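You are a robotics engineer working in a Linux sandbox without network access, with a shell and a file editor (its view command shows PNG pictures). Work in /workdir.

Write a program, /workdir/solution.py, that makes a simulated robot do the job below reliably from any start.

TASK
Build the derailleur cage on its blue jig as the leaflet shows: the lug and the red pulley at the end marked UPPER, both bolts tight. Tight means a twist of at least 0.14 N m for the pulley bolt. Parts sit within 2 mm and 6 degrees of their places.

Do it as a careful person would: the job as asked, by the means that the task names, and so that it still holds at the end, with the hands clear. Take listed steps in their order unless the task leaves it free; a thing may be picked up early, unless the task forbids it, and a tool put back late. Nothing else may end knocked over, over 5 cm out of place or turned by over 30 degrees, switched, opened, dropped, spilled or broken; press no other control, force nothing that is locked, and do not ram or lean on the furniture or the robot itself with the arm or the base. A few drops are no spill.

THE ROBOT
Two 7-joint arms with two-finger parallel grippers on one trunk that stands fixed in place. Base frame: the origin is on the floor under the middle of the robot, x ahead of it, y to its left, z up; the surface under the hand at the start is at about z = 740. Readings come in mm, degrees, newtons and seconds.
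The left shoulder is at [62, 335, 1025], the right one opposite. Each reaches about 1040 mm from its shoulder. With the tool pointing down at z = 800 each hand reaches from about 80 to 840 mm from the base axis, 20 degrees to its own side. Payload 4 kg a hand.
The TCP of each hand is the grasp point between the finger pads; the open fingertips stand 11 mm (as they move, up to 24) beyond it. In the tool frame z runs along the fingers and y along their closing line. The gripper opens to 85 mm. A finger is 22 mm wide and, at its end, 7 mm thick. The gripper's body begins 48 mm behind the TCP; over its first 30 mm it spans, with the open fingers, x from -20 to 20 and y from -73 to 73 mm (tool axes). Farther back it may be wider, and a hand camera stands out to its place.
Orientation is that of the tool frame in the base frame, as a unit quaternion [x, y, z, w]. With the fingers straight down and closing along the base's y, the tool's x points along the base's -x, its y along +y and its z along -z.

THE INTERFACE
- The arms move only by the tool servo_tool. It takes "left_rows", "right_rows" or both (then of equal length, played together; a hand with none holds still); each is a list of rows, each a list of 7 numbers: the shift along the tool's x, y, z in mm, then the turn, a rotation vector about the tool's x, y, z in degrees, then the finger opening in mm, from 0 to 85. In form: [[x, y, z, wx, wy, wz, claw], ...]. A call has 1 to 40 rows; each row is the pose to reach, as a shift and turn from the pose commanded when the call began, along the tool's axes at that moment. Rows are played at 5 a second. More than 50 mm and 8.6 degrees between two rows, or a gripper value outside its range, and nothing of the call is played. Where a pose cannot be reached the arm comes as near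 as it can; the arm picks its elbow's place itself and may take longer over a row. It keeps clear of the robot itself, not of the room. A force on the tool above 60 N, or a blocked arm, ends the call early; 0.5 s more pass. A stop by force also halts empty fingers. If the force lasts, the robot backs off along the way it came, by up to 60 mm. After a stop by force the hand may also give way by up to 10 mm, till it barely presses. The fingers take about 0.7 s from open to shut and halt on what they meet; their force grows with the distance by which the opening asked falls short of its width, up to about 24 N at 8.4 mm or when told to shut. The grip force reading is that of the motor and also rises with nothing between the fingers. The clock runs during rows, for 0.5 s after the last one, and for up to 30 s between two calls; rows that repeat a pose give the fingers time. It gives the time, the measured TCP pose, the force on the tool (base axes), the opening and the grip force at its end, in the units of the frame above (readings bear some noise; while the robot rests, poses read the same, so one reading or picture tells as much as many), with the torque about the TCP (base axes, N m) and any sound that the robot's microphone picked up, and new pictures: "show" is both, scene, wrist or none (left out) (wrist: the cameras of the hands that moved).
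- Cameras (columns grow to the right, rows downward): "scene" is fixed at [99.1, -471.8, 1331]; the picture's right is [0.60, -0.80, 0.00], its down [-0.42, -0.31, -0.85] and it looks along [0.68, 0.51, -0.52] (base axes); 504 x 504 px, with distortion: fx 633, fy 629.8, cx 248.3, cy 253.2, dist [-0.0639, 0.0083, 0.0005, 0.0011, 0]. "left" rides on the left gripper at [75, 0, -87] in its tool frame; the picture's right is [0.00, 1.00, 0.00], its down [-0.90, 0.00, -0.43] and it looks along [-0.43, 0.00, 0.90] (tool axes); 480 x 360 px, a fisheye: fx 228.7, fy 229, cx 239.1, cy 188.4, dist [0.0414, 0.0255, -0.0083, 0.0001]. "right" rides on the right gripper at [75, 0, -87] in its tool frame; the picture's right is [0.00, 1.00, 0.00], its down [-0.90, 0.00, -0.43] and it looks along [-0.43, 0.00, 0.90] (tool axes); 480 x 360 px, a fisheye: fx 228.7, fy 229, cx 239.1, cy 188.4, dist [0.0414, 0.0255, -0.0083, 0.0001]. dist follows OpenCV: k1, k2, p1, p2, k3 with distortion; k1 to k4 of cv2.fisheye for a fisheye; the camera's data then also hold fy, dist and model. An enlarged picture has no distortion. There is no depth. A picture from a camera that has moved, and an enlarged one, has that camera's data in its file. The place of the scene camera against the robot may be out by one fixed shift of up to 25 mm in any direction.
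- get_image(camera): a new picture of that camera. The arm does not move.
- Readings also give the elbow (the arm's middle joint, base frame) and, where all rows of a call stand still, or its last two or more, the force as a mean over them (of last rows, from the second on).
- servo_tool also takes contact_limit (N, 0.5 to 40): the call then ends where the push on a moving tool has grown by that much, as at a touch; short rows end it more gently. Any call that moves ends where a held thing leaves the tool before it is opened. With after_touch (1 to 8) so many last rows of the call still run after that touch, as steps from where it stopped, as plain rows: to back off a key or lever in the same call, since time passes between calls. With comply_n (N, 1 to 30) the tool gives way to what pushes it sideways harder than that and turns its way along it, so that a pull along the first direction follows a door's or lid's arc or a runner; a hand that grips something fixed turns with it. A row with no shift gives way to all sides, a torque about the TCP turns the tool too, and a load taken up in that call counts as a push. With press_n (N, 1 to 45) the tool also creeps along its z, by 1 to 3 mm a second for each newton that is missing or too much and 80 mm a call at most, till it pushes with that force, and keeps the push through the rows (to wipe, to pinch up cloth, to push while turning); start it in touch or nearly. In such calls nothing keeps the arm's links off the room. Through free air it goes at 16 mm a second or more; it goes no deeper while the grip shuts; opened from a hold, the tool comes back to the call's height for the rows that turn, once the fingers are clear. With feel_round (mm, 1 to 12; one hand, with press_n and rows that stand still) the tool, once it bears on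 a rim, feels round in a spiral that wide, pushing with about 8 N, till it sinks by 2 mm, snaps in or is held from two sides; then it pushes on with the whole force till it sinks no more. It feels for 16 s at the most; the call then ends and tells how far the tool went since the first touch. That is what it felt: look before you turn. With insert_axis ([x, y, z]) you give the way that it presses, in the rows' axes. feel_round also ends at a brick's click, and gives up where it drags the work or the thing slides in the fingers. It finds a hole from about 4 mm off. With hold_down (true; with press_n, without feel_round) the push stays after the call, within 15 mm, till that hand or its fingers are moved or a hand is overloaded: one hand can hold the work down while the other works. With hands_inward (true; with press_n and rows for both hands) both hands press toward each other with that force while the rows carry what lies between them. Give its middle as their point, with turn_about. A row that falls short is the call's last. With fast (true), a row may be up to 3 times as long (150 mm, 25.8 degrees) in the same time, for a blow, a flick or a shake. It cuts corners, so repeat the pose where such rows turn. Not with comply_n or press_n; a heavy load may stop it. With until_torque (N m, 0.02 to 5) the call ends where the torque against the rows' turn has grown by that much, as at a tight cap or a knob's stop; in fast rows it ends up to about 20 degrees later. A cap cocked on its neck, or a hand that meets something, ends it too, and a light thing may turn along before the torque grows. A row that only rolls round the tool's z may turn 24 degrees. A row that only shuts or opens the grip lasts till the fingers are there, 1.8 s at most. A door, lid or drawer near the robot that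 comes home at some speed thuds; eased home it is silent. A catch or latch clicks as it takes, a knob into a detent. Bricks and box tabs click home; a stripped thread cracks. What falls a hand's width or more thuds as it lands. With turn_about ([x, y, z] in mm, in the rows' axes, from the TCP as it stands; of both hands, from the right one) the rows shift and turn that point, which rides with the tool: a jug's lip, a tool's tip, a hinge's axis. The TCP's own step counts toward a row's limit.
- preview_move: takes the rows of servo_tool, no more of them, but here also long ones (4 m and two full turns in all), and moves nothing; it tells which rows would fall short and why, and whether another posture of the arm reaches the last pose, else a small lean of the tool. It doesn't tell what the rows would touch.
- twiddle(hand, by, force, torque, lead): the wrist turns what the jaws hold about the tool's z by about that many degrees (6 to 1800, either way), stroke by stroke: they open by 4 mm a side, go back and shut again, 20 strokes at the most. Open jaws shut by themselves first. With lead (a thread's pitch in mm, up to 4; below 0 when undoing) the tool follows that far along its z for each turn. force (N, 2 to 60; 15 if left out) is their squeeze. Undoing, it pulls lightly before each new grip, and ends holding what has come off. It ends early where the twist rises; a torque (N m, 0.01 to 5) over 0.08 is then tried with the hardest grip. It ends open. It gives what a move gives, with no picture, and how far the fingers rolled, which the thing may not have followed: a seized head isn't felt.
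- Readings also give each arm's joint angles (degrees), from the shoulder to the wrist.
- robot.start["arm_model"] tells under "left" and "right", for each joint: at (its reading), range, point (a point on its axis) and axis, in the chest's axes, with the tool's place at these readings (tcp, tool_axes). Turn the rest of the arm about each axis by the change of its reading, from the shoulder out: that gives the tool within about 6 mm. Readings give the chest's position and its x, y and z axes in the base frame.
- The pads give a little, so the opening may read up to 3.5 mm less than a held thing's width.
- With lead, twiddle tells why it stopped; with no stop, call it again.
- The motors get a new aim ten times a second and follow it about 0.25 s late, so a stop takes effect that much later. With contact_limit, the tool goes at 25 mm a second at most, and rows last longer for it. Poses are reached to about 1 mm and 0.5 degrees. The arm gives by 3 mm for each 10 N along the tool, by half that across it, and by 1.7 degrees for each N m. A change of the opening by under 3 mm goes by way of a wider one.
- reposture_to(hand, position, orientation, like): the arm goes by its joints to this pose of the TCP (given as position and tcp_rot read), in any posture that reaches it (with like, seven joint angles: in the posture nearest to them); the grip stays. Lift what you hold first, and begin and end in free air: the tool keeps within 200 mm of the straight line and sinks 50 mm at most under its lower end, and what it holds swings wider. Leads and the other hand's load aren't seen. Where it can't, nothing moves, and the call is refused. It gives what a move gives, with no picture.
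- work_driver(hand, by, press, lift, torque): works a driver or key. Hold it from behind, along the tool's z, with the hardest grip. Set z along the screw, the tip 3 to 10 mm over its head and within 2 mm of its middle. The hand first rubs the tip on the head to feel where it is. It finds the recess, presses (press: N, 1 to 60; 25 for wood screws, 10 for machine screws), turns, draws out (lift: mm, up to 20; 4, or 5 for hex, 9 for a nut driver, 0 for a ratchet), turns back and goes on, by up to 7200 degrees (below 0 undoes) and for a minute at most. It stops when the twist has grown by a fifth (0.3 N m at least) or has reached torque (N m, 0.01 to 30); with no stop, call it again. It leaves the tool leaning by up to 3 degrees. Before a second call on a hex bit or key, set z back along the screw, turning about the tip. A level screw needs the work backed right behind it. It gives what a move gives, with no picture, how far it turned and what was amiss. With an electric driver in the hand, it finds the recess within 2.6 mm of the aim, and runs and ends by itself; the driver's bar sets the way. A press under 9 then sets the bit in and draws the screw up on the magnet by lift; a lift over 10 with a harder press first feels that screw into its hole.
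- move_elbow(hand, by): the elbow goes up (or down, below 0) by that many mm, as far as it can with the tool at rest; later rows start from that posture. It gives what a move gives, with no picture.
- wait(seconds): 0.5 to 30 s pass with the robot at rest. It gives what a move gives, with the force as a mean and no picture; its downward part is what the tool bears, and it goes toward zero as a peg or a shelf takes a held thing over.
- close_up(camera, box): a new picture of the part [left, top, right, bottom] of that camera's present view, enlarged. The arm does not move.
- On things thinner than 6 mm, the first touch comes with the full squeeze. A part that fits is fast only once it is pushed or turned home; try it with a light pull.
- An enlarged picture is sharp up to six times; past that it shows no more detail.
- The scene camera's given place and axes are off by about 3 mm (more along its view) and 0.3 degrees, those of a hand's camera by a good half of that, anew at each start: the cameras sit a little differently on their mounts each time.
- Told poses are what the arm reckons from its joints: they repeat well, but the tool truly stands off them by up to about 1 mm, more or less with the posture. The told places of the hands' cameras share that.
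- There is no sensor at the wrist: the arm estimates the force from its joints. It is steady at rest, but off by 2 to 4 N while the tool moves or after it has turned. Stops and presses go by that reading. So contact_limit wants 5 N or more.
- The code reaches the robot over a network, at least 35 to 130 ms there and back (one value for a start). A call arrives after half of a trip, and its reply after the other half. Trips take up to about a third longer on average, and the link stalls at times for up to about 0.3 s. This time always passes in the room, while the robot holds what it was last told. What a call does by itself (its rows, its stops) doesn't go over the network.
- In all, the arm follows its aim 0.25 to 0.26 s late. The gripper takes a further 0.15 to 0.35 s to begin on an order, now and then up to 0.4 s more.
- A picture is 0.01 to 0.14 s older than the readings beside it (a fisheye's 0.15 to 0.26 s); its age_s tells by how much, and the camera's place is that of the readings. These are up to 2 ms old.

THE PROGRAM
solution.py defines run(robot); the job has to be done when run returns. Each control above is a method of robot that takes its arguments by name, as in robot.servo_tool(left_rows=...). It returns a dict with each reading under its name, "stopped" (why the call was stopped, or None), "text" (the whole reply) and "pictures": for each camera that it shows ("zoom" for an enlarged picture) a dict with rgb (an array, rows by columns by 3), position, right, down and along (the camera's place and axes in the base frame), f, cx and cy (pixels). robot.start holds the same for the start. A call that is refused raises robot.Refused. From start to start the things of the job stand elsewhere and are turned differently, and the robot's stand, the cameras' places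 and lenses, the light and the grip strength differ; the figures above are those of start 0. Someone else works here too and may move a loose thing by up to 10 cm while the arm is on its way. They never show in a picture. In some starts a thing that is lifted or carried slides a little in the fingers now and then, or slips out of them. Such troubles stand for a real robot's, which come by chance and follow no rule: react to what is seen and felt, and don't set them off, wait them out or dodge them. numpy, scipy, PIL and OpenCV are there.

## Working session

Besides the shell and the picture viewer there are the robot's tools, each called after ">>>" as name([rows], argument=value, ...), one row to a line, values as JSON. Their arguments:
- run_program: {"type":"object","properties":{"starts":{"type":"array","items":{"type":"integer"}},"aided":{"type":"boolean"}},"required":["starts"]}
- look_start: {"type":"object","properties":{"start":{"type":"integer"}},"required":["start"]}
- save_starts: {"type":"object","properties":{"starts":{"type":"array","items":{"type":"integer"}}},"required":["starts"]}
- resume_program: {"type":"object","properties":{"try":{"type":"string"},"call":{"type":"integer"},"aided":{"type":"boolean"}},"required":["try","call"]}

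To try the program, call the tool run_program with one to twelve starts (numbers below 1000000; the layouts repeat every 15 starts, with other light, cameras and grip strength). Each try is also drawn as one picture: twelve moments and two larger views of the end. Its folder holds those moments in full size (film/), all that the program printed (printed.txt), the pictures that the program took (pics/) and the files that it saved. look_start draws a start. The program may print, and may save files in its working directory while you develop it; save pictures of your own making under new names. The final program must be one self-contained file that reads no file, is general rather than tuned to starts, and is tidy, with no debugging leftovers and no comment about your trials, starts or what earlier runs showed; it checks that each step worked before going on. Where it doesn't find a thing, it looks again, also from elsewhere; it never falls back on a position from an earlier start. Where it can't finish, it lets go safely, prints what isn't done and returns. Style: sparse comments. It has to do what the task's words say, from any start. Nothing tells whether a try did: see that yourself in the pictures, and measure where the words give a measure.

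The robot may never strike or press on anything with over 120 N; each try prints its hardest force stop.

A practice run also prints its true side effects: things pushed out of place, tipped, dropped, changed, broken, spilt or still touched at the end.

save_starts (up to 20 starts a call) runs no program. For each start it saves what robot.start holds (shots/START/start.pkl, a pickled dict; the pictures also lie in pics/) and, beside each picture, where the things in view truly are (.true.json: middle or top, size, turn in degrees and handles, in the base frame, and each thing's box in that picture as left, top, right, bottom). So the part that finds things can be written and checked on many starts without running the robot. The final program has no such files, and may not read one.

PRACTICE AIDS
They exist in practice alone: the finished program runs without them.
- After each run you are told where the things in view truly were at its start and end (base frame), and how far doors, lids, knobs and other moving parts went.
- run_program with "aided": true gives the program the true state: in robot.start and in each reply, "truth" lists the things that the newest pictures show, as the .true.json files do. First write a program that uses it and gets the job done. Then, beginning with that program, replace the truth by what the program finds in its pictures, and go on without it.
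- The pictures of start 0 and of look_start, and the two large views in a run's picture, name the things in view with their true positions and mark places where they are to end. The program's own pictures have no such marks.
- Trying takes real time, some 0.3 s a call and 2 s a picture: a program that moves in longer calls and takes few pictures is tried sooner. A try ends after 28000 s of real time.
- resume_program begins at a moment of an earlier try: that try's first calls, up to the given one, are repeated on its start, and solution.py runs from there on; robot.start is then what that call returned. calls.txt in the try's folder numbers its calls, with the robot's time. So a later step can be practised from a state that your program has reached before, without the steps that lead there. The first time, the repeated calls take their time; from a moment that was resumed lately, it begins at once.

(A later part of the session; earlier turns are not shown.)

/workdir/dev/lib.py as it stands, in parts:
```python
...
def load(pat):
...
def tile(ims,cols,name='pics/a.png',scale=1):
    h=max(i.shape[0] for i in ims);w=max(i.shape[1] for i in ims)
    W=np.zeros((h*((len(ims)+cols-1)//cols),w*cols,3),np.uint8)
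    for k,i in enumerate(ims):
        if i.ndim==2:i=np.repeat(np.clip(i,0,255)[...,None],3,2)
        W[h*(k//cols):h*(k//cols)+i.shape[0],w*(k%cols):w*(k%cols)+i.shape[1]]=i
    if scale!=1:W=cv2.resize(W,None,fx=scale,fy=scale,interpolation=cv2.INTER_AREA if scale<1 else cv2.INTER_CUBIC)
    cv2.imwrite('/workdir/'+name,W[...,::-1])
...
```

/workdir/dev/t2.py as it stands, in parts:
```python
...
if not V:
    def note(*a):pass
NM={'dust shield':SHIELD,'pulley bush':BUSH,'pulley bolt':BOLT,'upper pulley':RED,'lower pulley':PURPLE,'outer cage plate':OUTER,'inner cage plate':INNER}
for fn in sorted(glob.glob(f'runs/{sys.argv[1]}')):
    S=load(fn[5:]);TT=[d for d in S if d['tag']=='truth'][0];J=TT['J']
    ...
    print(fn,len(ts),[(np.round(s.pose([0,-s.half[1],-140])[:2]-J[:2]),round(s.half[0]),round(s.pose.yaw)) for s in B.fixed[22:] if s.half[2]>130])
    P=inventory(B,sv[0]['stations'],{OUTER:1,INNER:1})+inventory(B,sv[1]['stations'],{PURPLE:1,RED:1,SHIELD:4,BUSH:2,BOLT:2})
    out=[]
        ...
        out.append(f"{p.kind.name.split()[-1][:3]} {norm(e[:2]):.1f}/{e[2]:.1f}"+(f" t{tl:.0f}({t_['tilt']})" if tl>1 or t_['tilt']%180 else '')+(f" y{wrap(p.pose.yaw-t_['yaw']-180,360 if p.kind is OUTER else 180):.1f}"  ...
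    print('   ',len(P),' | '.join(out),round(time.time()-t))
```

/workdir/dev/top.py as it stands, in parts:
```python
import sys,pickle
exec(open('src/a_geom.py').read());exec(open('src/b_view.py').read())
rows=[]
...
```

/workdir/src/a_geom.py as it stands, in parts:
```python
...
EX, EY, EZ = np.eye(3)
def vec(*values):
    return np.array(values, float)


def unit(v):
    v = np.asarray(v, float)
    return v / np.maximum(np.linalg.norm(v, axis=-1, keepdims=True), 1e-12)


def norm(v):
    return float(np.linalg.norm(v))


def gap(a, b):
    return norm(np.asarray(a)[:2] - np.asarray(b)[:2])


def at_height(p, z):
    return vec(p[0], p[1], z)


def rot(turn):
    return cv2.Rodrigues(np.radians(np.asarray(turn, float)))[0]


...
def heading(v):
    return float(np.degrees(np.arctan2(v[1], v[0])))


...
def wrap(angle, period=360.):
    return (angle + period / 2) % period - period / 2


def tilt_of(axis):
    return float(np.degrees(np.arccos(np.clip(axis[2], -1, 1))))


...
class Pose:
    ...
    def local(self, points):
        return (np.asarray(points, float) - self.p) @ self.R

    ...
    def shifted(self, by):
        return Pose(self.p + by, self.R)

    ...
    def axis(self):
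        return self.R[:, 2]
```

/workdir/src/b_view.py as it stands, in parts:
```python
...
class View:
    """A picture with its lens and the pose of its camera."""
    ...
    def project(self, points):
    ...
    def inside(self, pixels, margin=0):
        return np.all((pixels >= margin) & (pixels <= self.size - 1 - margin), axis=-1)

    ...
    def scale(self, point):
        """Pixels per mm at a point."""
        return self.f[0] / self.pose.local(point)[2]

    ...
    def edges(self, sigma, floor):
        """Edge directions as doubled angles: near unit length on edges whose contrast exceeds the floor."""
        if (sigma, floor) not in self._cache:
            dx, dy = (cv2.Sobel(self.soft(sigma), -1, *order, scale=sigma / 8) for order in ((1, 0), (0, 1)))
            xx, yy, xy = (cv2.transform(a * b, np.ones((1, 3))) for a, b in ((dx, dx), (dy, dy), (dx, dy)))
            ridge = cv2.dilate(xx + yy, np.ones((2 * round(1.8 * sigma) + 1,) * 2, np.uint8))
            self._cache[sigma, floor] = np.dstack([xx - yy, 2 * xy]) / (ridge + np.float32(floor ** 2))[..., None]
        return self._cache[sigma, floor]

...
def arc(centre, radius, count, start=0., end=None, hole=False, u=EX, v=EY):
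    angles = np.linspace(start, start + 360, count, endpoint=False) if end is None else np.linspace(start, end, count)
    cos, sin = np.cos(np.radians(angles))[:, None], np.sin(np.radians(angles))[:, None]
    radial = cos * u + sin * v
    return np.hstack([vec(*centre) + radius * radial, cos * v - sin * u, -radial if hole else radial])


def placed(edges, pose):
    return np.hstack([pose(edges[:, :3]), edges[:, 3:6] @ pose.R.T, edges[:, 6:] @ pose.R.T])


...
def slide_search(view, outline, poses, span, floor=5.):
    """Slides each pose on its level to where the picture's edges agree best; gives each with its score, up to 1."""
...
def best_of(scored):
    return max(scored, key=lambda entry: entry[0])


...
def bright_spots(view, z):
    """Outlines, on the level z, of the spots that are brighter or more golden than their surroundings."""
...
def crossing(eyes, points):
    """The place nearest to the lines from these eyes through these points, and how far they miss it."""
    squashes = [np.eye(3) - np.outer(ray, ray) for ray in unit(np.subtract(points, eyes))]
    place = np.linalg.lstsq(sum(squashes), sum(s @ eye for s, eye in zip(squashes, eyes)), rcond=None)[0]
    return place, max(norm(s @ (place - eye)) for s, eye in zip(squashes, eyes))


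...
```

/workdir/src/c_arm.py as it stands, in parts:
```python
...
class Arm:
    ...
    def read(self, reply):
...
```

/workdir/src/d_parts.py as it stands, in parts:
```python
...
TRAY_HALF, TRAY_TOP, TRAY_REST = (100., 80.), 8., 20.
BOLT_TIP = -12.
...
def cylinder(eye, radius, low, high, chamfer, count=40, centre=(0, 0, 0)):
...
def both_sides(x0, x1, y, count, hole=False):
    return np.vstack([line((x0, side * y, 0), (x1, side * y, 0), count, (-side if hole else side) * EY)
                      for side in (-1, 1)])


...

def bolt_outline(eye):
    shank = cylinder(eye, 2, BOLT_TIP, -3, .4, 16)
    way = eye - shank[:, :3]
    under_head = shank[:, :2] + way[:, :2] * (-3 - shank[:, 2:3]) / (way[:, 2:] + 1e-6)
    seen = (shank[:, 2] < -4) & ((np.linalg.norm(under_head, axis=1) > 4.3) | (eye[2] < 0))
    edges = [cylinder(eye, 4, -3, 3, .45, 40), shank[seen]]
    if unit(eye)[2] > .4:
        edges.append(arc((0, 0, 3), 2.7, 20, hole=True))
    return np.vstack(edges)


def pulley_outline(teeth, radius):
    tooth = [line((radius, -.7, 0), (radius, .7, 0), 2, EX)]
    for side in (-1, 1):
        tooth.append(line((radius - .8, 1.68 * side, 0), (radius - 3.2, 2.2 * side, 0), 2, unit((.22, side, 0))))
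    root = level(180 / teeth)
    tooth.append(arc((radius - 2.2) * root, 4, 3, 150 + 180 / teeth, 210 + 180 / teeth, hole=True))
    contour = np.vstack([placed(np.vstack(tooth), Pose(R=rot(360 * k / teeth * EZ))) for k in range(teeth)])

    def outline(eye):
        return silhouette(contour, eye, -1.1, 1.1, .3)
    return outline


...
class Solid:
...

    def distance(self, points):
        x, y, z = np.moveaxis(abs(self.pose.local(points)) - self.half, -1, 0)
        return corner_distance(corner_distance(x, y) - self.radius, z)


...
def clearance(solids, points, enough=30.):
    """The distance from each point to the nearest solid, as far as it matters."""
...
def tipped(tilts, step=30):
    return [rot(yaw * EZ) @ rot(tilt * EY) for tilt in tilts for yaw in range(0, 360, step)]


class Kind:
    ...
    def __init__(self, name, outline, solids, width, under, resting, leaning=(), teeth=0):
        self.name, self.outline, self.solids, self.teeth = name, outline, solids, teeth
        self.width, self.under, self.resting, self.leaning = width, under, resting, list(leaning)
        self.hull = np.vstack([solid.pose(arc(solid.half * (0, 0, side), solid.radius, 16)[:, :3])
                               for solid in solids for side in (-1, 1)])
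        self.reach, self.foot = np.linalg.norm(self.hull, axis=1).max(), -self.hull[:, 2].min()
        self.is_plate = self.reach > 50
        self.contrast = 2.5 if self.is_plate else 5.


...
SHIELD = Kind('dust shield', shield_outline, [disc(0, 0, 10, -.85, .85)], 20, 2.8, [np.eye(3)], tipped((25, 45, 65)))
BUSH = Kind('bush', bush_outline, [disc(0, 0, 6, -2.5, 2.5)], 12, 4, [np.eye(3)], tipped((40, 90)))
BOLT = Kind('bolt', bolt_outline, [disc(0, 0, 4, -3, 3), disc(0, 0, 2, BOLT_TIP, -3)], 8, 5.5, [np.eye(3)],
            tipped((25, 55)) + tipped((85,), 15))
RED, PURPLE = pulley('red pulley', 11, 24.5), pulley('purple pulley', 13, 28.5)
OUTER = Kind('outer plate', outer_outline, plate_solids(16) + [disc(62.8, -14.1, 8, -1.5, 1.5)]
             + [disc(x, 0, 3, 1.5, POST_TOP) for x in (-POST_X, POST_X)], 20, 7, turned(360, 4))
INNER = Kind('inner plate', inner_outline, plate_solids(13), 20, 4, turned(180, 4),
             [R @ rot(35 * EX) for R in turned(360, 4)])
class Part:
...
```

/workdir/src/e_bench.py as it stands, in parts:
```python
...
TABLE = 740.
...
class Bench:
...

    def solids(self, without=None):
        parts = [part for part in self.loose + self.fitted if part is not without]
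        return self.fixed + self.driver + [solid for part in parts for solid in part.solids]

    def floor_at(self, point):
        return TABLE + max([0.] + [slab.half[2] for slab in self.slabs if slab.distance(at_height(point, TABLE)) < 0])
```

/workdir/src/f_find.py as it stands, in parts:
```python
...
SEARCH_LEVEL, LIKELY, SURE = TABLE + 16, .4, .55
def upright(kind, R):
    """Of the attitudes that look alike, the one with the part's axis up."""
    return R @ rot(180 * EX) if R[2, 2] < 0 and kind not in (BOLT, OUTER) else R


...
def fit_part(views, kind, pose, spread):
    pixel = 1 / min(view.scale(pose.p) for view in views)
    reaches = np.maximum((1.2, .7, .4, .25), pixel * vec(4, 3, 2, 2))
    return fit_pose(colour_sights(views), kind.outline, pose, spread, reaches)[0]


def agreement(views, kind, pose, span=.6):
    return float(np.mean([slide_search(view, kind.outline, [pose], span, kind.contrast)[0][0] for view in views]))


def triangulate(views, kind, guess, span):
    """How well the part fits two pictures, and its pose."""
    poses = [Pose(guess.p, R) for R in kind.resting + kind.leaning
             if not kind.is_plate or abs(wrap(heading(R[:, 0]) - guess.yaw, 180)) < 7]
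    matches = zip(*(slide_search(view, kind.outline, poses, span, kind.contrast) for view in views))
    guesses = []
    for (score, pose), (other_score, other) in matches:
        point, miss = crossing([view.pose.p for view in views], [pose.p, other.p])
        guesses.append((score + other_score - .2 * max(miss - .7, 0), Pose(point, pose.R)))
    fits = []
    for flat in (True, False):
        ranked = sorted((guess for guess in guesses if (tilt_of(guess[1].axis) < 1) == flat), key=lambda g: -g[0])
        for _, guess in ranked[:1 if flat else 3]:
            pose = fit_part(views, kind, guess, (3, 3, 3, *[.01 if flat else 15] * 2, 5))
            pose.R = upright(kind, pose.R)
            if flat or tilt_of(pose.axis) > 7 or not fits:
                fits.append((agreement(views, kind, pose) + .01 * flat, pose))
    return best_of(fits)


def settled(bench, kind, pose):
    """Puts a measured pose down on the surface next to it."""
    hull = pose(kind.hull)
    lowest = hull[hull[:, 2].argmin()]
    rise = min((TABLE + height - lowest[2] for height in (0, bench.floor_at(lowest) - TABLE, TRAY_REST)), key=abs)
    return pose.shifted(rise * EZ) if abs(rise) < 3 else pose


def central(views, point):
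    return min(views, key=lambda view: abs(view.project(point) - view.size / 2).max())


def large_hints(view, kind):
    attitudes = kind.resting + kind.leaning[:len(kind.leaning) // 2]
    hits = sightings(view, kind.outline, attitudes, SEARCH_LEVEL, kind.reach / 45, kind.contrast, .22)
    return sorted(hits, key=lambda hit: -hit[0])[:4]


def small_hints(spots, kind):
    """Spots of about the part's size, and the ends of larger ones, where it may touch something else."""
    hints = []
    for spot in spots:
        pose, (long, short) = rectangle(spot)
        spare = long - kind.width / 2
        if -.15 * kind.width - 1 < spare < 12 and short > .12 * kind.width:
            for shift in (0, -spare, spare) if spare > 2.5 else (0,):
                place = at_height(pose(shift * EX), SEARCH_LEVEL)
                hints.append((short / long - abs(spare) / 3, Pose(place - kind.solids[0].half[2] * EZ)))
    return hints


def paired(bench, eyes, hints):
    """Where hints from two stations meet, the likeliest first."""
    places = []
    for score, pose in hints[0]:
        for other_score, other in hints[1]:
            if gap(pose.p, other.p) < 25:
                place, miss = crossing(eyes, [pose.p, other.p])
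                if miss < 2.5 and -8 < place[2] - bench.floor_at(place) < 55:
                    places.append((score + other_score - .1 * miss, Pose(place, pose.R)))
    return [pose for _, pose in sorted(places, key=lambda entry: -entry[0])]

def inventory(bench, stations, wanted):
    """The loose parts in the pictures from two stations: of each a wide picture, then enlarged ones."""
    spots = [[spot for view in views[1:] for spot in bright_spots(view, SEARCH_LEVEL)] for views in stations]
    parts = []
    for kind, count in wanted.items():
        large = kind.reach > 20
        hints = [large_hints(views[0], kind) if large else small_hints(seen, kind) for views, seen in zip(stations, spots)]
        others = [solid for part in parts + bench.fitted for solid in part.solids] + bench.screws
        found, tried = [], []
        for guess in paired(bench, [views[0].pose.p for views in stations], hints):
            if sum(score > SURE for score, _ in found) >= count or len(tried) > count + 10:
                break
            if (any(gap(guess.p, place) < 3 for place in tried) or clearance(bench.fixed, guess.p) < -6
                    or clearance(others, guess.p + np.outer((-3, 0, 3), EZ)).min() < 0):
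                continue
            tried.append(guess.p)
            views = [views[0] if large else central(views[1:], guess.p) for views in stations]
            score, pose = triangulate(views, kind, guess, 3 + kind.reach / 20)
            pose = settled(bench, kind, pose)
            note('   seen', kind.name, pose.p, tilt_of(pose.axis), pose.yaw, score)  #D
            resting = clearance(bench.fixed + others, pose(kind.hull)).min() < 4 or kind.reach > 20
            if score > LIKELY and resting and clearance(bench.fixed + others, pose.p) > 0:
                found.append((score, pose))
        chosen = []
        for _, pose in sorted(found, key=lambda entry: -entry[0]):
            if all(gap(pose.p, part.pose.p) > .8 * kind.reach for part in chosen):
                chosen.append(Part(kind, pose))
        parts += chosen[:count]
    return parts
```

```bash
cd /workdir; python3 - <<'E'
s=open('src/b_view.py').read()
s=s.replace('''            ridge = cv2.dilate(xx + yy, np.ones((2 * round(1.8 * sigma) + 1,) * 2, np.uint8))
            self._cache[sigma, floor] = np.dstack([xx - yy, 2 * xy]) / (ridge + np.float32(floor ** 2))[..., None]
''','''            ridge = cv2.dilate(xx + yy, np.ones((2 * round(3 * sigma) + 1,) * 2, np.uint8))
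            energy = np.maximum(xx + yy, .45 * ridge) + np.float32(floor ** 2)
            self._cache[sigma, floor] = np.dstack([xx - yy, 2 * xy]) / energy[..., None]
''')
open('src/b_view.py','w').write(s)
s=open('src/d_parts.py').read()
s=s.replace("2.5 if self.is_plate else 5.","2. if self.is_plate else 3.5")
open('src/d_parts.py','w').write(s)
s=open('src/f_find.py').read()
i=s.index('def triangulate');j=s.index('def central')
s=s[:i]+'''def settled(bench, kind, pose):
    """Puts a measured pose down on the surface next to it."""
    hull = pose(kind.hull)
    lowest = hull[hull[:, 2].argmin()]
    rise = min((height - lowest[2] for height in (TABLE, bench.floor_at(lowest), bench.floor_at(pose.p),
                                                  TABLE + TRAY_REST)), key=abs)
    return pose.shifted(rise * EZ) if abs(rise) < 3 else pose


def stable(bench, kind, pose):
    """Whether something bears the part; a tilted one needs that on both sides."""
    hull = pose(np.vstack([kind.hull, kind.hull * (.5, .5, 1)]))
    borne = hull[clearance(bench.solids(loose=False), hull) < 2.5]
    if len(borne) == 0 or not 7 < tilt_of(pose.axis) < 75:
        return len(borne) > 0
    return np.ptp(borne[:, 2]) > 5 and borne[:, 2].min() < TABLE + TRAY_TOP + 2


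def triangulate(bench, views, kind, guess, span):
    """How well the part fits two pictures, and its pose."""
    poses = [Pose(guess.p, R) for R in kind.resting + kind.leaning
             if not kind.is_plate or abs(wrap(heading(R[:, 0]) - guess.yaw, 180)) < 7]
    matches = zip(*(slide_search(view, kind.outline, poses, span, kind.contrast) for view in views))
    guesses = []
    for (score, pose), (other_score, other) in matches:
        point, miss = crossing([view.pose.p for view in views], [pose.p, other.p])
        guesses.append((score + other_score - .2 * max(miss - .7, 0), Pose(point, pose.R)))
    fits = []
    for flat in (True, False):
        ranked = sorted((guess for guess in guesses if (tilt_of(guess[1].axis) < 1) == flat), key=lambda g: -g[0])
        for _, guess in ranked[:1 if flat else 3]:
            pose = fit_part(views, kind, guess, (3, 3, 3, *[.01 if flat else 15] * 2, 5))
            pose.R = upright(kind, pose.R)
            if flat or tilt_of(pose.axis) > 7:
                score, pose = agreement(views, kind, pose), settled(bench, kind, pose)
                fits.append((score - .03 * (not flat) - .15 * (not stable(bench, kind, pose)), pose))
    return best_of(fits)


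'''+s[j:]
i=s.index('def inventory')
s=s[:i]+'''def inventory(bench, stations, wanted):
    """The loose parts in the pictures from two stations: of each a wide picture, then enlarged ones."""
    spots = [[spot for view in views[1:] for spot in bright_spots(view, SEARCH_LEVEL)] for views in stations]
    known = bench.screws + [solid for part in bench.fitted for solid in part.solids]
    found = []
    for kind, count in wanted.items():
        hints = [large_hints(views[0], kind) if kind.is_large else small_hints(seen, kind)
                 for views, seen in zip(stations, spots)]
        tried = []
        for guess in paired(bench, [views[0].pose.p for views in stations], hints):
            if count == 0 or len(tried) > 15:
                break
            if (any(gap(guess.p, place) < 3 for place in tried) or clearance(bench.fixed, guess.p) < -6
                    or clearance(known, guess.p + np.outer(np.arange(0, 5), EZ)).min() < .5):
                continue
            tried.append(guess.p)
            views = [views[0] if kind.is_large else central(views[1:], guess.p) for views in stations]
            score, pose = triangulate(bench, views, kind, guess, 3 + kind.reach / 20)
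            note('   seen', kind.name, pose.p, tilt_of(pose.axis), pose.yaw, score)  #D
            if score > LIKELY and clearance(bench.fixed + known, pose.p) > 0:
                found.append((score, Part(kind, pose)))
                if score > SURE:
                    known, count = known + found[-1][1].solids, count - 1
    parts = []
    for _, part in sorted(found, key=lambda entry: -entry[0] - .2 * entry[1].kind.is_large):
        apart = all(clearance(other.solids, at_height(part.pose.p, other.pose.p[2])) > 0 for other in parts)
        if apart and sum(other.kind is part.kind for other in parts) < wanted[part.kind]:
            parts.append(part)
    return parts


'''
s=s.replace(".4, .55",".52, .65")
open('src/f_find.py','w').write(s)
s=open('src/d_parts.py').read()
s=s.replace("self.is_plate = self.reach > 50","self.is_large, self.is_plate = self.reach > 20, self.reach > 50")
s=s.replace('''        self.hull = np.vstack([solid.pose(arc(solid.half * (0, 0, side), solid.radius, 16)[:, :3])
                               for solid in solids for side in (-1, 1)])
''','''        self.hull = np.vstack([solid.rim() for solid in solids])
''').replace('''    def distance(self, points):''','''    def rim(self):
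        ring = arc((0, 0, 0), self.radius, 24) if self.radius else both_sides(-self.half[0], *self.half[:2], 20)
        return self.pose(np.vstack([ring[:, :3] + side * self.half[2] * EZ for side in (-1, 1)]))

    def distance(self, points):''')
open('src/d_parts.py','w').write(s)
s=open('src/e_bench.py').read()
s=s.replace('''    def solids(self, without=None):
        parts = [part for part in self.loose + self.fitted if part is not without]
''','''    def solids(self, loose=True):
        parts = self.fitted + (self.loose if loose else [])
''')
open('src/e_bench.py','w').write(s)
s=open('dev/t2.py').read()
s=s.replace("    def note(*a):pass","    def note(*a):SC.append((a[1].split()[-1][:3],round(a[-1],2)))")
s=s.replace("    P=inventory","    SC=[];P=inventory").replace("round(time.time()-t))","round(time.time()-t));print('    ',*[f'{a}{b}' for a,b in SC])")
open('dev/t2.py','w').write(s)
E
timeout 500 python3 -u dev/t2.py '024_start*' 2>&1 | cut -c1-300
```

```text
runs/024_start0 2 [(array([191.,  12.]), 199, -96), (array([193.,  13.]), 198, -96), (array([189., -22.]), 207, -95), (array([193.,  20.]), 185, -96)]
    10 pla 1.7/0.5 y0.2 | pla 1.9/0.0 y0.3 | shi 0.6/-0.1 | pul 1.3/0.5 | shi 0.8/-0.1 | bus 0.9/0.5 | pul 1.3/0.5 | shi 0.5/-0.1 | bus 0.3/0.5 | shi 0.5/-0.1 12
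     pla0.33 pla0.69 pla0.95 pul0.62 pul0.22 pul0.65 shi0.77 shi0.84 shi0.86 shi0.81 bus0.81 bus0.84 bol0.48 bol0.28 bol0.29 bol0.1 bol0.43 bol0.3 bol0.23 bol0.29 bol0.12 bol0.2 bol0.45 bol0.46 bol0.42 bol0.33 bol0.36 bol0.41
runs/024_start1 2 [(array([211.,   1.]), 219, -90), (array([208.,  -1.]), 219, -90), (array([210.,  -1.]), 219, -90), (array([207.,  -1.]), 219, -90)]
    10 pla 1.4/1.5 t38(33) y-0.1 | pla 1.9/0.0 y0.5 | shi 1.0/-0.1 | shi 0.9/-0.1 | pul 0.2/0.5 | shi 1.4/-0.1 | bus 0.6/0.5 | pul 0.3/0.5 | bus 1.1/0.5 | shi 0.9/0.3 t42(39) 14
     pla0.68 pla0.94 pul0.64 pul0.25 pul0.2 pul0.69 shi0.88 shi0.92 shi0.89 shi0.76 bus0.81 bus0.85 bol0.51 bol0.48 bol0.27 bol0.27 bol0.08 bol0.22 bol0.21 bol0.34 bol0.22 bol0.22 bol0.4 bol0.46 bol0.44 bol0.47 bol0.42 bol0.41
runs/024_start11 2 [(array([171.,  17.]), 201, -81), (array([168.,  29.]), 206, -81), (array([169.,  21.]), 203, -81), (array([169.,  24.]), 202, -81)]
    12 pla 1.0/0.5 y-0.2 | pla 1.5/0.0 y0.1 | shi 1.5/-0.1 | pul 1.6/0.5 | shi 2.0/-0.1 | shi 1.0/-0.1 | shi 2.4/-0.1 | pul 2.1/0.5 | bus 1.3/0.5 | bol 2.6/0.7 t22(25) | bus 1.7/0.5 | bol 0.7/0.5 16
     pla0.67 pla0.97 pul0.62 pul0.26 pul0.24 pul0.03 pul0.25 pul0.67 shi0.84 shi0.87 shi0.87 shi0.89 bus0.61 bus0.79 bus0.18 bus0.2 bus0.29 bus0.37 bus0.35 bus0.34 bus0.35 bus0.24 bus0.33 bus0.29 bus0.31 bus0.26 bus0.31 bus0.35 bol0.54 bol0.63 bol0.36 bol0.46 bol0.28 bol0.27 bol0.56 bol0.12 bol0.26 
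runs/024_start13 2 []
    12 pla 1.0/2.1 t44(39) y-0.3 | pla 1.2/0.0 y0.5 | shi 1.2/-0.1 | shi 0.9/-0.1 | shi 1.8/-0.1 | bus 0.9/0.5 | shi 2.1/-0.1 | pul 1.1/0.5 | bus 1.6/0.5 | pul 1.3/0.5 | bol 1.0/0.5 | bol 0.9/0.5 13
     pla0.67 pla0.76 pul0.61 pul0.25 pul0.25 pul0.21 pul0.66 shi0.89 shi0.91 shi0.86 shi0.92 bus0.82 bus0.86 bol0.53 bol0.53 bol0.4 bol0.29 bol0.29 bol0.14 bol0.14 bol0.23 bol0.35 bol0.23 bol0.24 bol0.29 bol0.37 bol0.47 bol0.16 bol0.42
runs/024_start2 2 [(array([207.,  -2.]), 220, -90), (array([211.,   1.]), 221, -90), (array([208.,  -2.]), 218, -90)]
    11 pla 1.2/0.0 y0.3 | pla 1.1/0.7 t33(33) y1.8 | shi 0.5/-0.1 | shi 0.6/-0.1 | pul 1.9/0.5 | shi 0.9/-0.1 | bus 1.3/0.5 | pul 1.9/0.5 | shi 0.6/-0.1 | bus 1.0/0.5 | bol 0.3/0.5 14
     pla0.67 pla0.54 pul0.6 pul0.24 pul0.22 pul0.23 pul0.63 pul0.25 shi0.79 shi0.83 shi0.84 shi0.86 bus0.8 bus0.72 bol0.52 bol0.51 bol0.6 bol0.29 bol0.43 bol0.29 bol0.55 bol0.45 bol0.43 bol0.16 bol0.24 bol0.25 bol0.34 bol0.25 bol0.34 bol0.21
runs/024_start4 2 [(array([194., -15.]), 220, -94), (array([196.,  -6.]), 217, -94), (array([194., -14.]), 221, -94), (array([193., -17.]), 220, -94)]
    9 pla 1.7/0.5 y-0.0 | shi 1.1/-0.1 | shi 1.6/-0.1 | shi 0.6/-0.1 | pul 1.2/0.5 | bus 1.4/0.5 | bus 1.6/0.5 | pul 1.6/0.5 | shi 1.9/-0.1 13
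     pla0.39 pla0.23 pla0.98 pul0.58 pul0.24 pul0.05 pul0.24 pul0.62 pul0.26 pul0.26 pul0.25 pul0.27 pul0.26 shi0.94 shi0.95 shi0.95 shi0.63 shi0.35 shi0.18 shi0.22 shi0.3 shi0.18 bus0.8 bus0.8 bol0.48 bol0.51 bol0.62 bol0.28 bol0.29 bol0.45 bol0.57 bol0.51 bol0.41 bol0.18 bol0.47 bol0.17 bol0.22 bo
runs/024_start5 2 [(array([210., -39.]), 219, -91), (array([211., -19.]), 203, -91), (array([210., -42.]), 220, -91), (array([210., -44.]), 214, -91)]
    12 pla 2.1/0.5 y0.2 | pla 1.2/0.0 y0.6 | shi 1.8/-0.1 | pul 2.3/0.5 | shi 1.9/-0.1 | shi 1.6/-0.1 | pul 2.5/0.5 | bus 1.7/0.5 | bus 1.9/0.5 | shi 2.3/-0.1 | bol 2.3/0.5 | bol 1.9/0.5 12
     pla0.29 pla0.68 pla0.97 pul0.64 pul0.26 pul0.04 pul0.69 shi0.69 shi0.87 shi0.84 shi0.9 bus0.79 bus0.74 bol0.53 bol0.53 bol0.48 bol0.28 bol0.27 bol0.3 bol0.14 bol0.09 bol0.11 bol0.16 bol0.29 bol0.29 bol0.18 bol0.34 bol-0.03 bol0.17
runs/024_start6 2 [(array([192., 144.]), 202, -91), (array([192., 130.]), 218, -91), (array([193., 126.]), 220, -90), (array([192., 127.]), 221, -91)]
    10 pla 2.4/0.5 y0.3 | pla 1.7/0.0 y0.9 | pul 0.7/0.5 | shi 0.3/-0.1 | shi 0.6/-0.1 | shi 0.1/-0.1 | pul 1.0/0.5 | bus 1.1/0.5 | bus 1.3/0.5 | shi 0.9/-0.4 t45(47) 12
     pla0.65 pla0.33 pla0.96 pul0.64 pul0.26 pul0.25 pul0.22 pul0.73 shi0.89 shi0.91 shi0.89 shi0.58 shi0.16 shi0.32 shi0.46 shi0.36 shi0.3 shi0.3 shi0.33 shi0.26 shi0.09 bus0.81 bus0.74 bol0.5 bol0.44 bol0.29 bol0.45 bol0.32 bol0.25 bol0.23 bol0.23 bol0.26 bol0.27 bol0.22 bol0.46 bol0.3 bol0.42 bol
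runs/024_start8 2 [(array([161., 105.]), 217, -92), (array([167., 111.]), 221, -92), (array([161., 105.]), 217, -92), (array([163., 119.]), 207, -92)]
    11 pla 1.9/0.5 y-0.0 | pla 1.5/0.0 y0.3 | bus 1.5/0.5 | pul 1.9/0.5 | shi 1.6/-0.1 | pul 1.7/0.5 | shi 1.7/-0.1 | bus 1.8/0.5 | shi 1.6/-0.1 | shi 1.6/1.0 t26(0) | bol 0.5/0.5 13
     pla0.3 pla0.71 pla0.94 pul0.58 pul0.22 pul0.59 pul0.26 pul0.23 shi0.77 shi0.73 shi0.64 shi0.79 shi0.44 shi0.37 shi0.38 shi0.16 shi0.36 shi0.14 shi0.32 bus0.8 bus0.77 bol0.57 bol0.51 bol0.59 bol0.38 bol0.43 bol0.32 bol0.37 bol0.3 bol0.56 bol0.44 bol0.28 bol0.28 bol0.28 bol0.2 bol0.17 bol0.28
runs/024_start9 2 [(array([187.,  46.]), 218, -88), (array([193.,  58.]), 218, -88), (array([187.,  55.]), 215, -88), (array([189., 140.]), 134, -88)]
    10 pla 1.4/0.5 y0.5 | pul 2.1/0.5 | pul 2.1/0.5 | shi 1.5/-0.1 | bus 1.6/0.5 | shi 1.5/-0.1 | bus 1.5/0.5 | shi 1.6/-0.1 | shi 1.6/-0.1 | bol 1.4/0.5 10
     pla0.44 pla0.22 pla0.98 pul0.69 pul0.76 shi0.82 shi0.77 shi0.73 shi0.85 bus0.79 bus0.84 bol0.57 bol0.5 bol0.33 bol0.36 bol0.31 bol0.45 bol0.25 bol0.15 bol0.24 bol0.33 bol0.33 bol0.27 bol0.25 bol0.33 bol0.24 bol0.46
```

```bash
cd /workdir; cat >> dev/lib.py <<'E'
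def crop(v,c,r,n=200):
    s=v.scale(c);u=v.project(c);k=n/(2*r*s)
    im=cv2.warpAffine(v.rgb,np.array([[k,0,n/2-k*u[0]],[0,k,n/2-k*u[1]]]),(n,n),flags=cv2.INTER_CUBIC)
    cc=(v.centre-u)*k+n/2
    return View(dict(rgb=im,f=v.f[0]*k,fy=v.f[1]*k,cx=cc[0],cy=cc[1]),v.pose,v.hand,v.opening)
def overlay(v,kind,p,r=None,n=240,text=None):
    o=kind.outline if hasattr(kind,'outline') else kind
    w=crop(v,p.p,r or kind.reach+4,n);im=w.rgb.copy()
    for u in w.project(placed(o(p.local(v.pose.p)),p)[:,:3]):
        if w.inside(u,1):im[int(round(u[1])),int(round(u[0]))]=(0,255,0);im[int(round(u[1]))+1,int(round(u[0]))]=(0,160,0)
    if text:cv2.putText(im,text,(3,13),0,.45,(255,255,0),1)
    return im
NM={'dust shield':SHIELD,'pulley bush':BUSH,'pulley bolt':BOLT,'upper pulley':RED,'lower pulley':PURPLE,'outer cage plate':OUTER,'inner cage plate':INNER}
KN={k.name:k for k in NM.values()}
E
python3 - <<'E'
exec(open('dev/lib.py').read())
ims=[]
for r in (0,1,4,6,8,11):
    S=load(f'024_start{r}');st=[d for d in S if d['tag']=='survey'][1]['stations']
    for t in [d for d in S if d['tag']=='truth'][0]['things']:
        if t['name']=='pulley bolt':
            c=vec(*t['centre'])
            ims+=[crop(central(vs[1:],c),c,12,200).rgb for vs in st]
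for r in (4,9,2,0):
    S=load(f'024_start{r}');st=[d for d in S if d['tag']=='survey'][0]['stations']
    ims+=[cv2.resize(vs[0].rgb,(200,200),interpolation=cv2.INTER_AREA) for vs in st]
tile(ims,8)
E
```

```text
(no output)
```

View /workdir/pics/a.png

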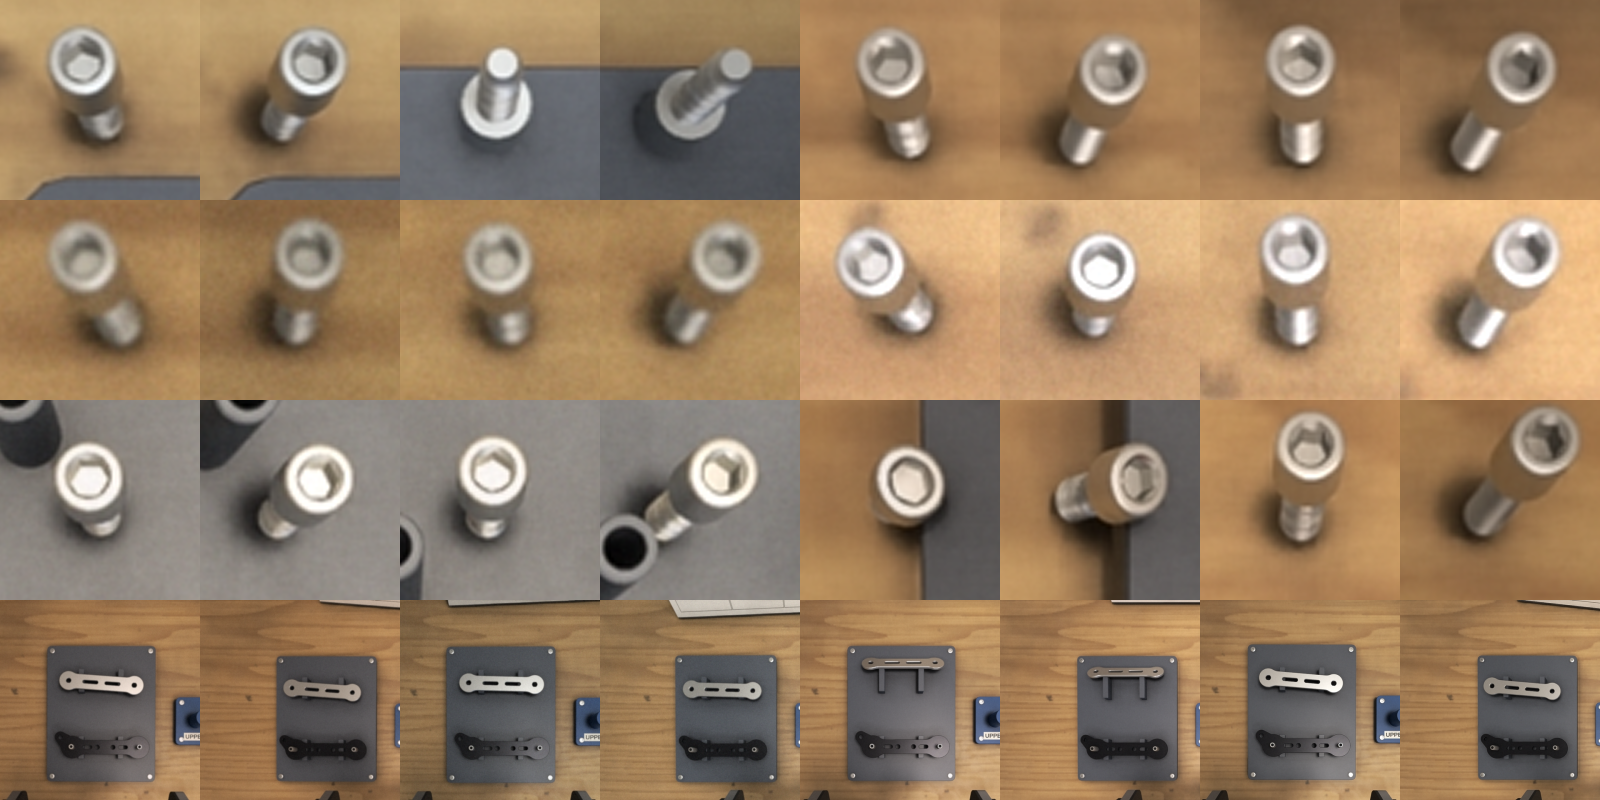

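```bash
cd /workdir; python3 - <<'E'
s=open('src/d_parts.py').read()
i=s.index('def bolt_outline');j=s.index('def pulley_outline')
s=s[:i]+'''def bolt_outline(eye):
    """The flank of the head mirrors the table, so its end faces count wherever they show."""
    facing = unit(eye)[2]
    shank = cylinder(eye, 1.95, BOLT_TIP, -3, .4, 24)
    way = eye - shank[:, :3]
    under_head = shank[:, :2] + way[:, :2] * (-3 - shank[:, 2:3]) / (way[:, 2:] + 1e-6)
    shank = shank[(shank[:, 2] < -4) & ((np.linalg.norm(under_head, axis=1) > 4.3) | (facing < 0))]
    if facing > .5:
        return np.vstack([shank, arc((0, 0, 2.8), 3.85, 36), arc((0, 0, 3), 2.6, 24, hole=True)])
    if facing < -.5:
        return np.vstack([shank, arc((0, 0, -2.8), 3.85, 32, heading(eye) - 145, heading(eye) + 145)])
    return np.vstack([shank, cylinder(eye, 4, -3, 3, .45, 40)])


'''+s[j:]
s=s.replace("tipped((25, 55)) + tipped((85,), 15))","tipped((25, 55, 125, 155)) + tipped((80, 90), 15))").replace("8, 5.5, [np.eye(3)],","8, 5.5,\n            [np.eye(3), rot(180 * EX)],")
open('src/d_parts.py','w').write(s)
s=open('src/f_find.py').read()
s=s.replace("(tilt_of(guess[1].axis) < 1) == flat","(abs(guess[1].axis[2]) > .999) == flat").replace("if flat or tilt_of(pose.axis) > 7:","if flat or 7 < tilt_of(pose.axis) < 173:")
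open('src/f_find.py','w').write(s)
s=open('dev/t2.py').read()
s=s.replace("for fn in sorted","IMS=[];_tr=triangulate\ndef triangulate(b,views,kind,g,span):\n    s,p=_tr(b,views,kind,g,span)\n    if kind.name in os.environ.get('K','').split(',') and s>.3:IMS.extend(overlay(v,kind,p,text=f'{s:.2f} t{tilt_of(p.axis):.0f} z{p.p[2]:.0f}',n=int(os.environ.get('N',160))) for v in views)\n    return s,p\nfor fn in sorted",1)+"if IMS:tile(IMS,1920//IMS[0].shape[0])\n"
open('dev/t2.py','w').write(s)
E
K='outer plate' N=480 timeout 500 python3 -u dev/t2.py '024_start[49]' 2>&1 | cut -c1-300; cp pics/a.png pics/b.png; K='bolt' timeout 500 python3 -u dev/t2.py '024_start[0248]' 2>&1 | cut -c1-300
```

```text
runs/024_start4 2 [(array([194., -15.]), 220, -94), (array([196.,  -6.]), 217, -94), (array([194., -14.]), 221, -94), (array([193., -17.]), 220, -94)]
    11 pla 1.7/0.5 y-0.0 | shi 1.1/-0.1 | shi 1.6/-0.1 | shi 0.6/-0.1 | pul 1.2/0.5 | bus 1.4/0.5 | bus 1.6/0.5 | pul 1.6/0.5 | bol 1.2/0.5 | bol 1.0/0.5 | shi 1.9/-0.1 12
     pla0.39 pla0.23 pla0.98 pul0.58 pul0.24 pul0.05 pul0.24 pul0.62 pul0.26 pul0.26 pul0.25 pul0.27 pul0.26 shi0.94 shi0.95 shi0.95 shi0.63 shi0.35 shi0.18 shi0.22 shi0.3 shi0.18 bus0.8 bus0.8 bol0.67 bol0.73
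runs/024_start9 2 [(array([187.,  46.]), 218, -88), (array([193.,  58.]), 218, -88), (array([187.,  55.]), 215, -88), (array([189., 140.]), 134, -88)]
    11 pla 1.4/0.5 y0.5 | pul 2.1/0.5 | pul 2.1/0.5 | shi 1.5/-0.1 | bus 1.6/0.5 | shi 1.5/-0.1 | bol 1.3/0.5 | bus 1.5/0.5 | shi 1.6/-0.1 | shi 1.6/-0.1 | bol 1.9/0.5 10
     pla0.44 pla0.22 pla0.98 pul0.69 pul0.76 shi0.82 shi0.77 shi0.73 shi0.85 bus0.79 bus0.84 bol0.8 bol0.73
runs/024_start0 2 [(array([191.,  12.]), 199, -96), (array([193.,  13.]), 198, -96), (array([189., -22.]), 207, -95), (array([193.,  20.]), 185, -96)]
    12 pla 1.7/0.5 y0.2 | pla 1.9/0.0 y0.3 | shi 0.6/-0.1 | pul 1.3/0.5 | shi 0.8/-0.1 | bus 0.9/0.5 | pul 1.3/0.5 | shi 0.5/-0.1 | bus 0.3/0.5 | shi 0.5/-0.1 | bol 0.8/0.5 | bol 0.7/0.5 t180(180) 20
     pla0.33 pla0.69 pla0.95 pul0.62 pul0.22 pul0.65 shi0.77 shi0.84 shi0.86 shi0.81 bus0.81 bus0.84 bol0.68 bol0.36 bol0.33 bol0.25 bol0.59 bol0.29 bol0.25 bol0.31 bol0.21 bol0.44 bol0.56 bol0.56 bol0.47 bol0.63 bol0.46 bol0.71
runs/024_start2 2 [(array([207.,  -2.]), 220, -90), (array([211.,   1.]), 221, -90), (array([208.,  -2.]), 218, -90)]
    12 pla 1.2/0.0 y0.3 | pla 1.1/0.7 t33(33) y1.8 | shi 0.5/-0.1 | shi 0.6/-0.1 | pul 1.9/0.5 | shi 0.9/-0.1 | bus 1.3/0.5 | pul 1.9/0.5 | shi 0.6/-0.1 | bus 1.0/0.5 | bol 0.4/0.5 | bol 0.6/0.5 11
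     pla0.67 pla0.54 pul0.6 pul0.24 pul0.22 pul0.23 pul0.63 pul0.25 shi0.79 shi0.83 shi0.84 shi0.86 bus0.8 bus0.72 bol0.72 bol0.71
runs/024_start4 2 [(array([194., -15.]), 220, -94), (array([196.,  -6.]), 217, -94), (array([194., -14.]), 221, -94), (array([193., -17.]), 220, -94)]
    11 pla 1.7/0.5 y-0.0 | shi 1.1/-0.1 | shi 1.6/-0.1 | shi 0.6/-0.1 | pul 1.2/0.5 | bus 1.4/0.5 | bus 1.6/0.5 | pul 1.6/0.5 | bol 1.2/0.5 | bol 1.0/0.5 | shi 1.9/-0.1 13
     pla0.39 pla0.23 pla0.98 pul0.58 pul0.24 pul0.05 pul0.24 pul0.62 pul0.26 pul0.26 pul0.25 pul0.27 pul0.26 shi0.94 shi0.95 shi0.95 shi0.63 shi0.35 shi0.18 shi0.22 shi0.3 shi0.18 bus0.8 bus0.8 bol0.67 bol0.73
runs/024_start8 2 [(array([161., 105.]), 217, -92), (array([167., 111.]), 221, -92), (array([161., 105.]), 217, -92), (array([163., 119.]), 207, -92)]
    12 pla 1.9/0.5 y-0.0 | pla 1.5/0.0 y0.3 | bus 1.5/0.5 | pul 1.9/0.5 | shi 1.6/-0.1 | pul 1.7/0.5 | shi 1.7/-0.1 | bus 1.8/0.5 | bol 0.6/0.5 | shi 1.6/-0.1 | bol 1.3/0.5 | shi 1.6/1.0 t26(0) 14
     pla0.3 pla0.71 pla0.94 pul0.58 pul0.22 pul0.59 pul0.26 pul0.23 shi0.77 shi0.73 shi0.64 shi0.79 shi0.44 shi0.37 shi0.38 shi0.16 shi0.36 shi0.14 shi0.32 bus0.8 bus0.77 bol0.76 bol0.71
```

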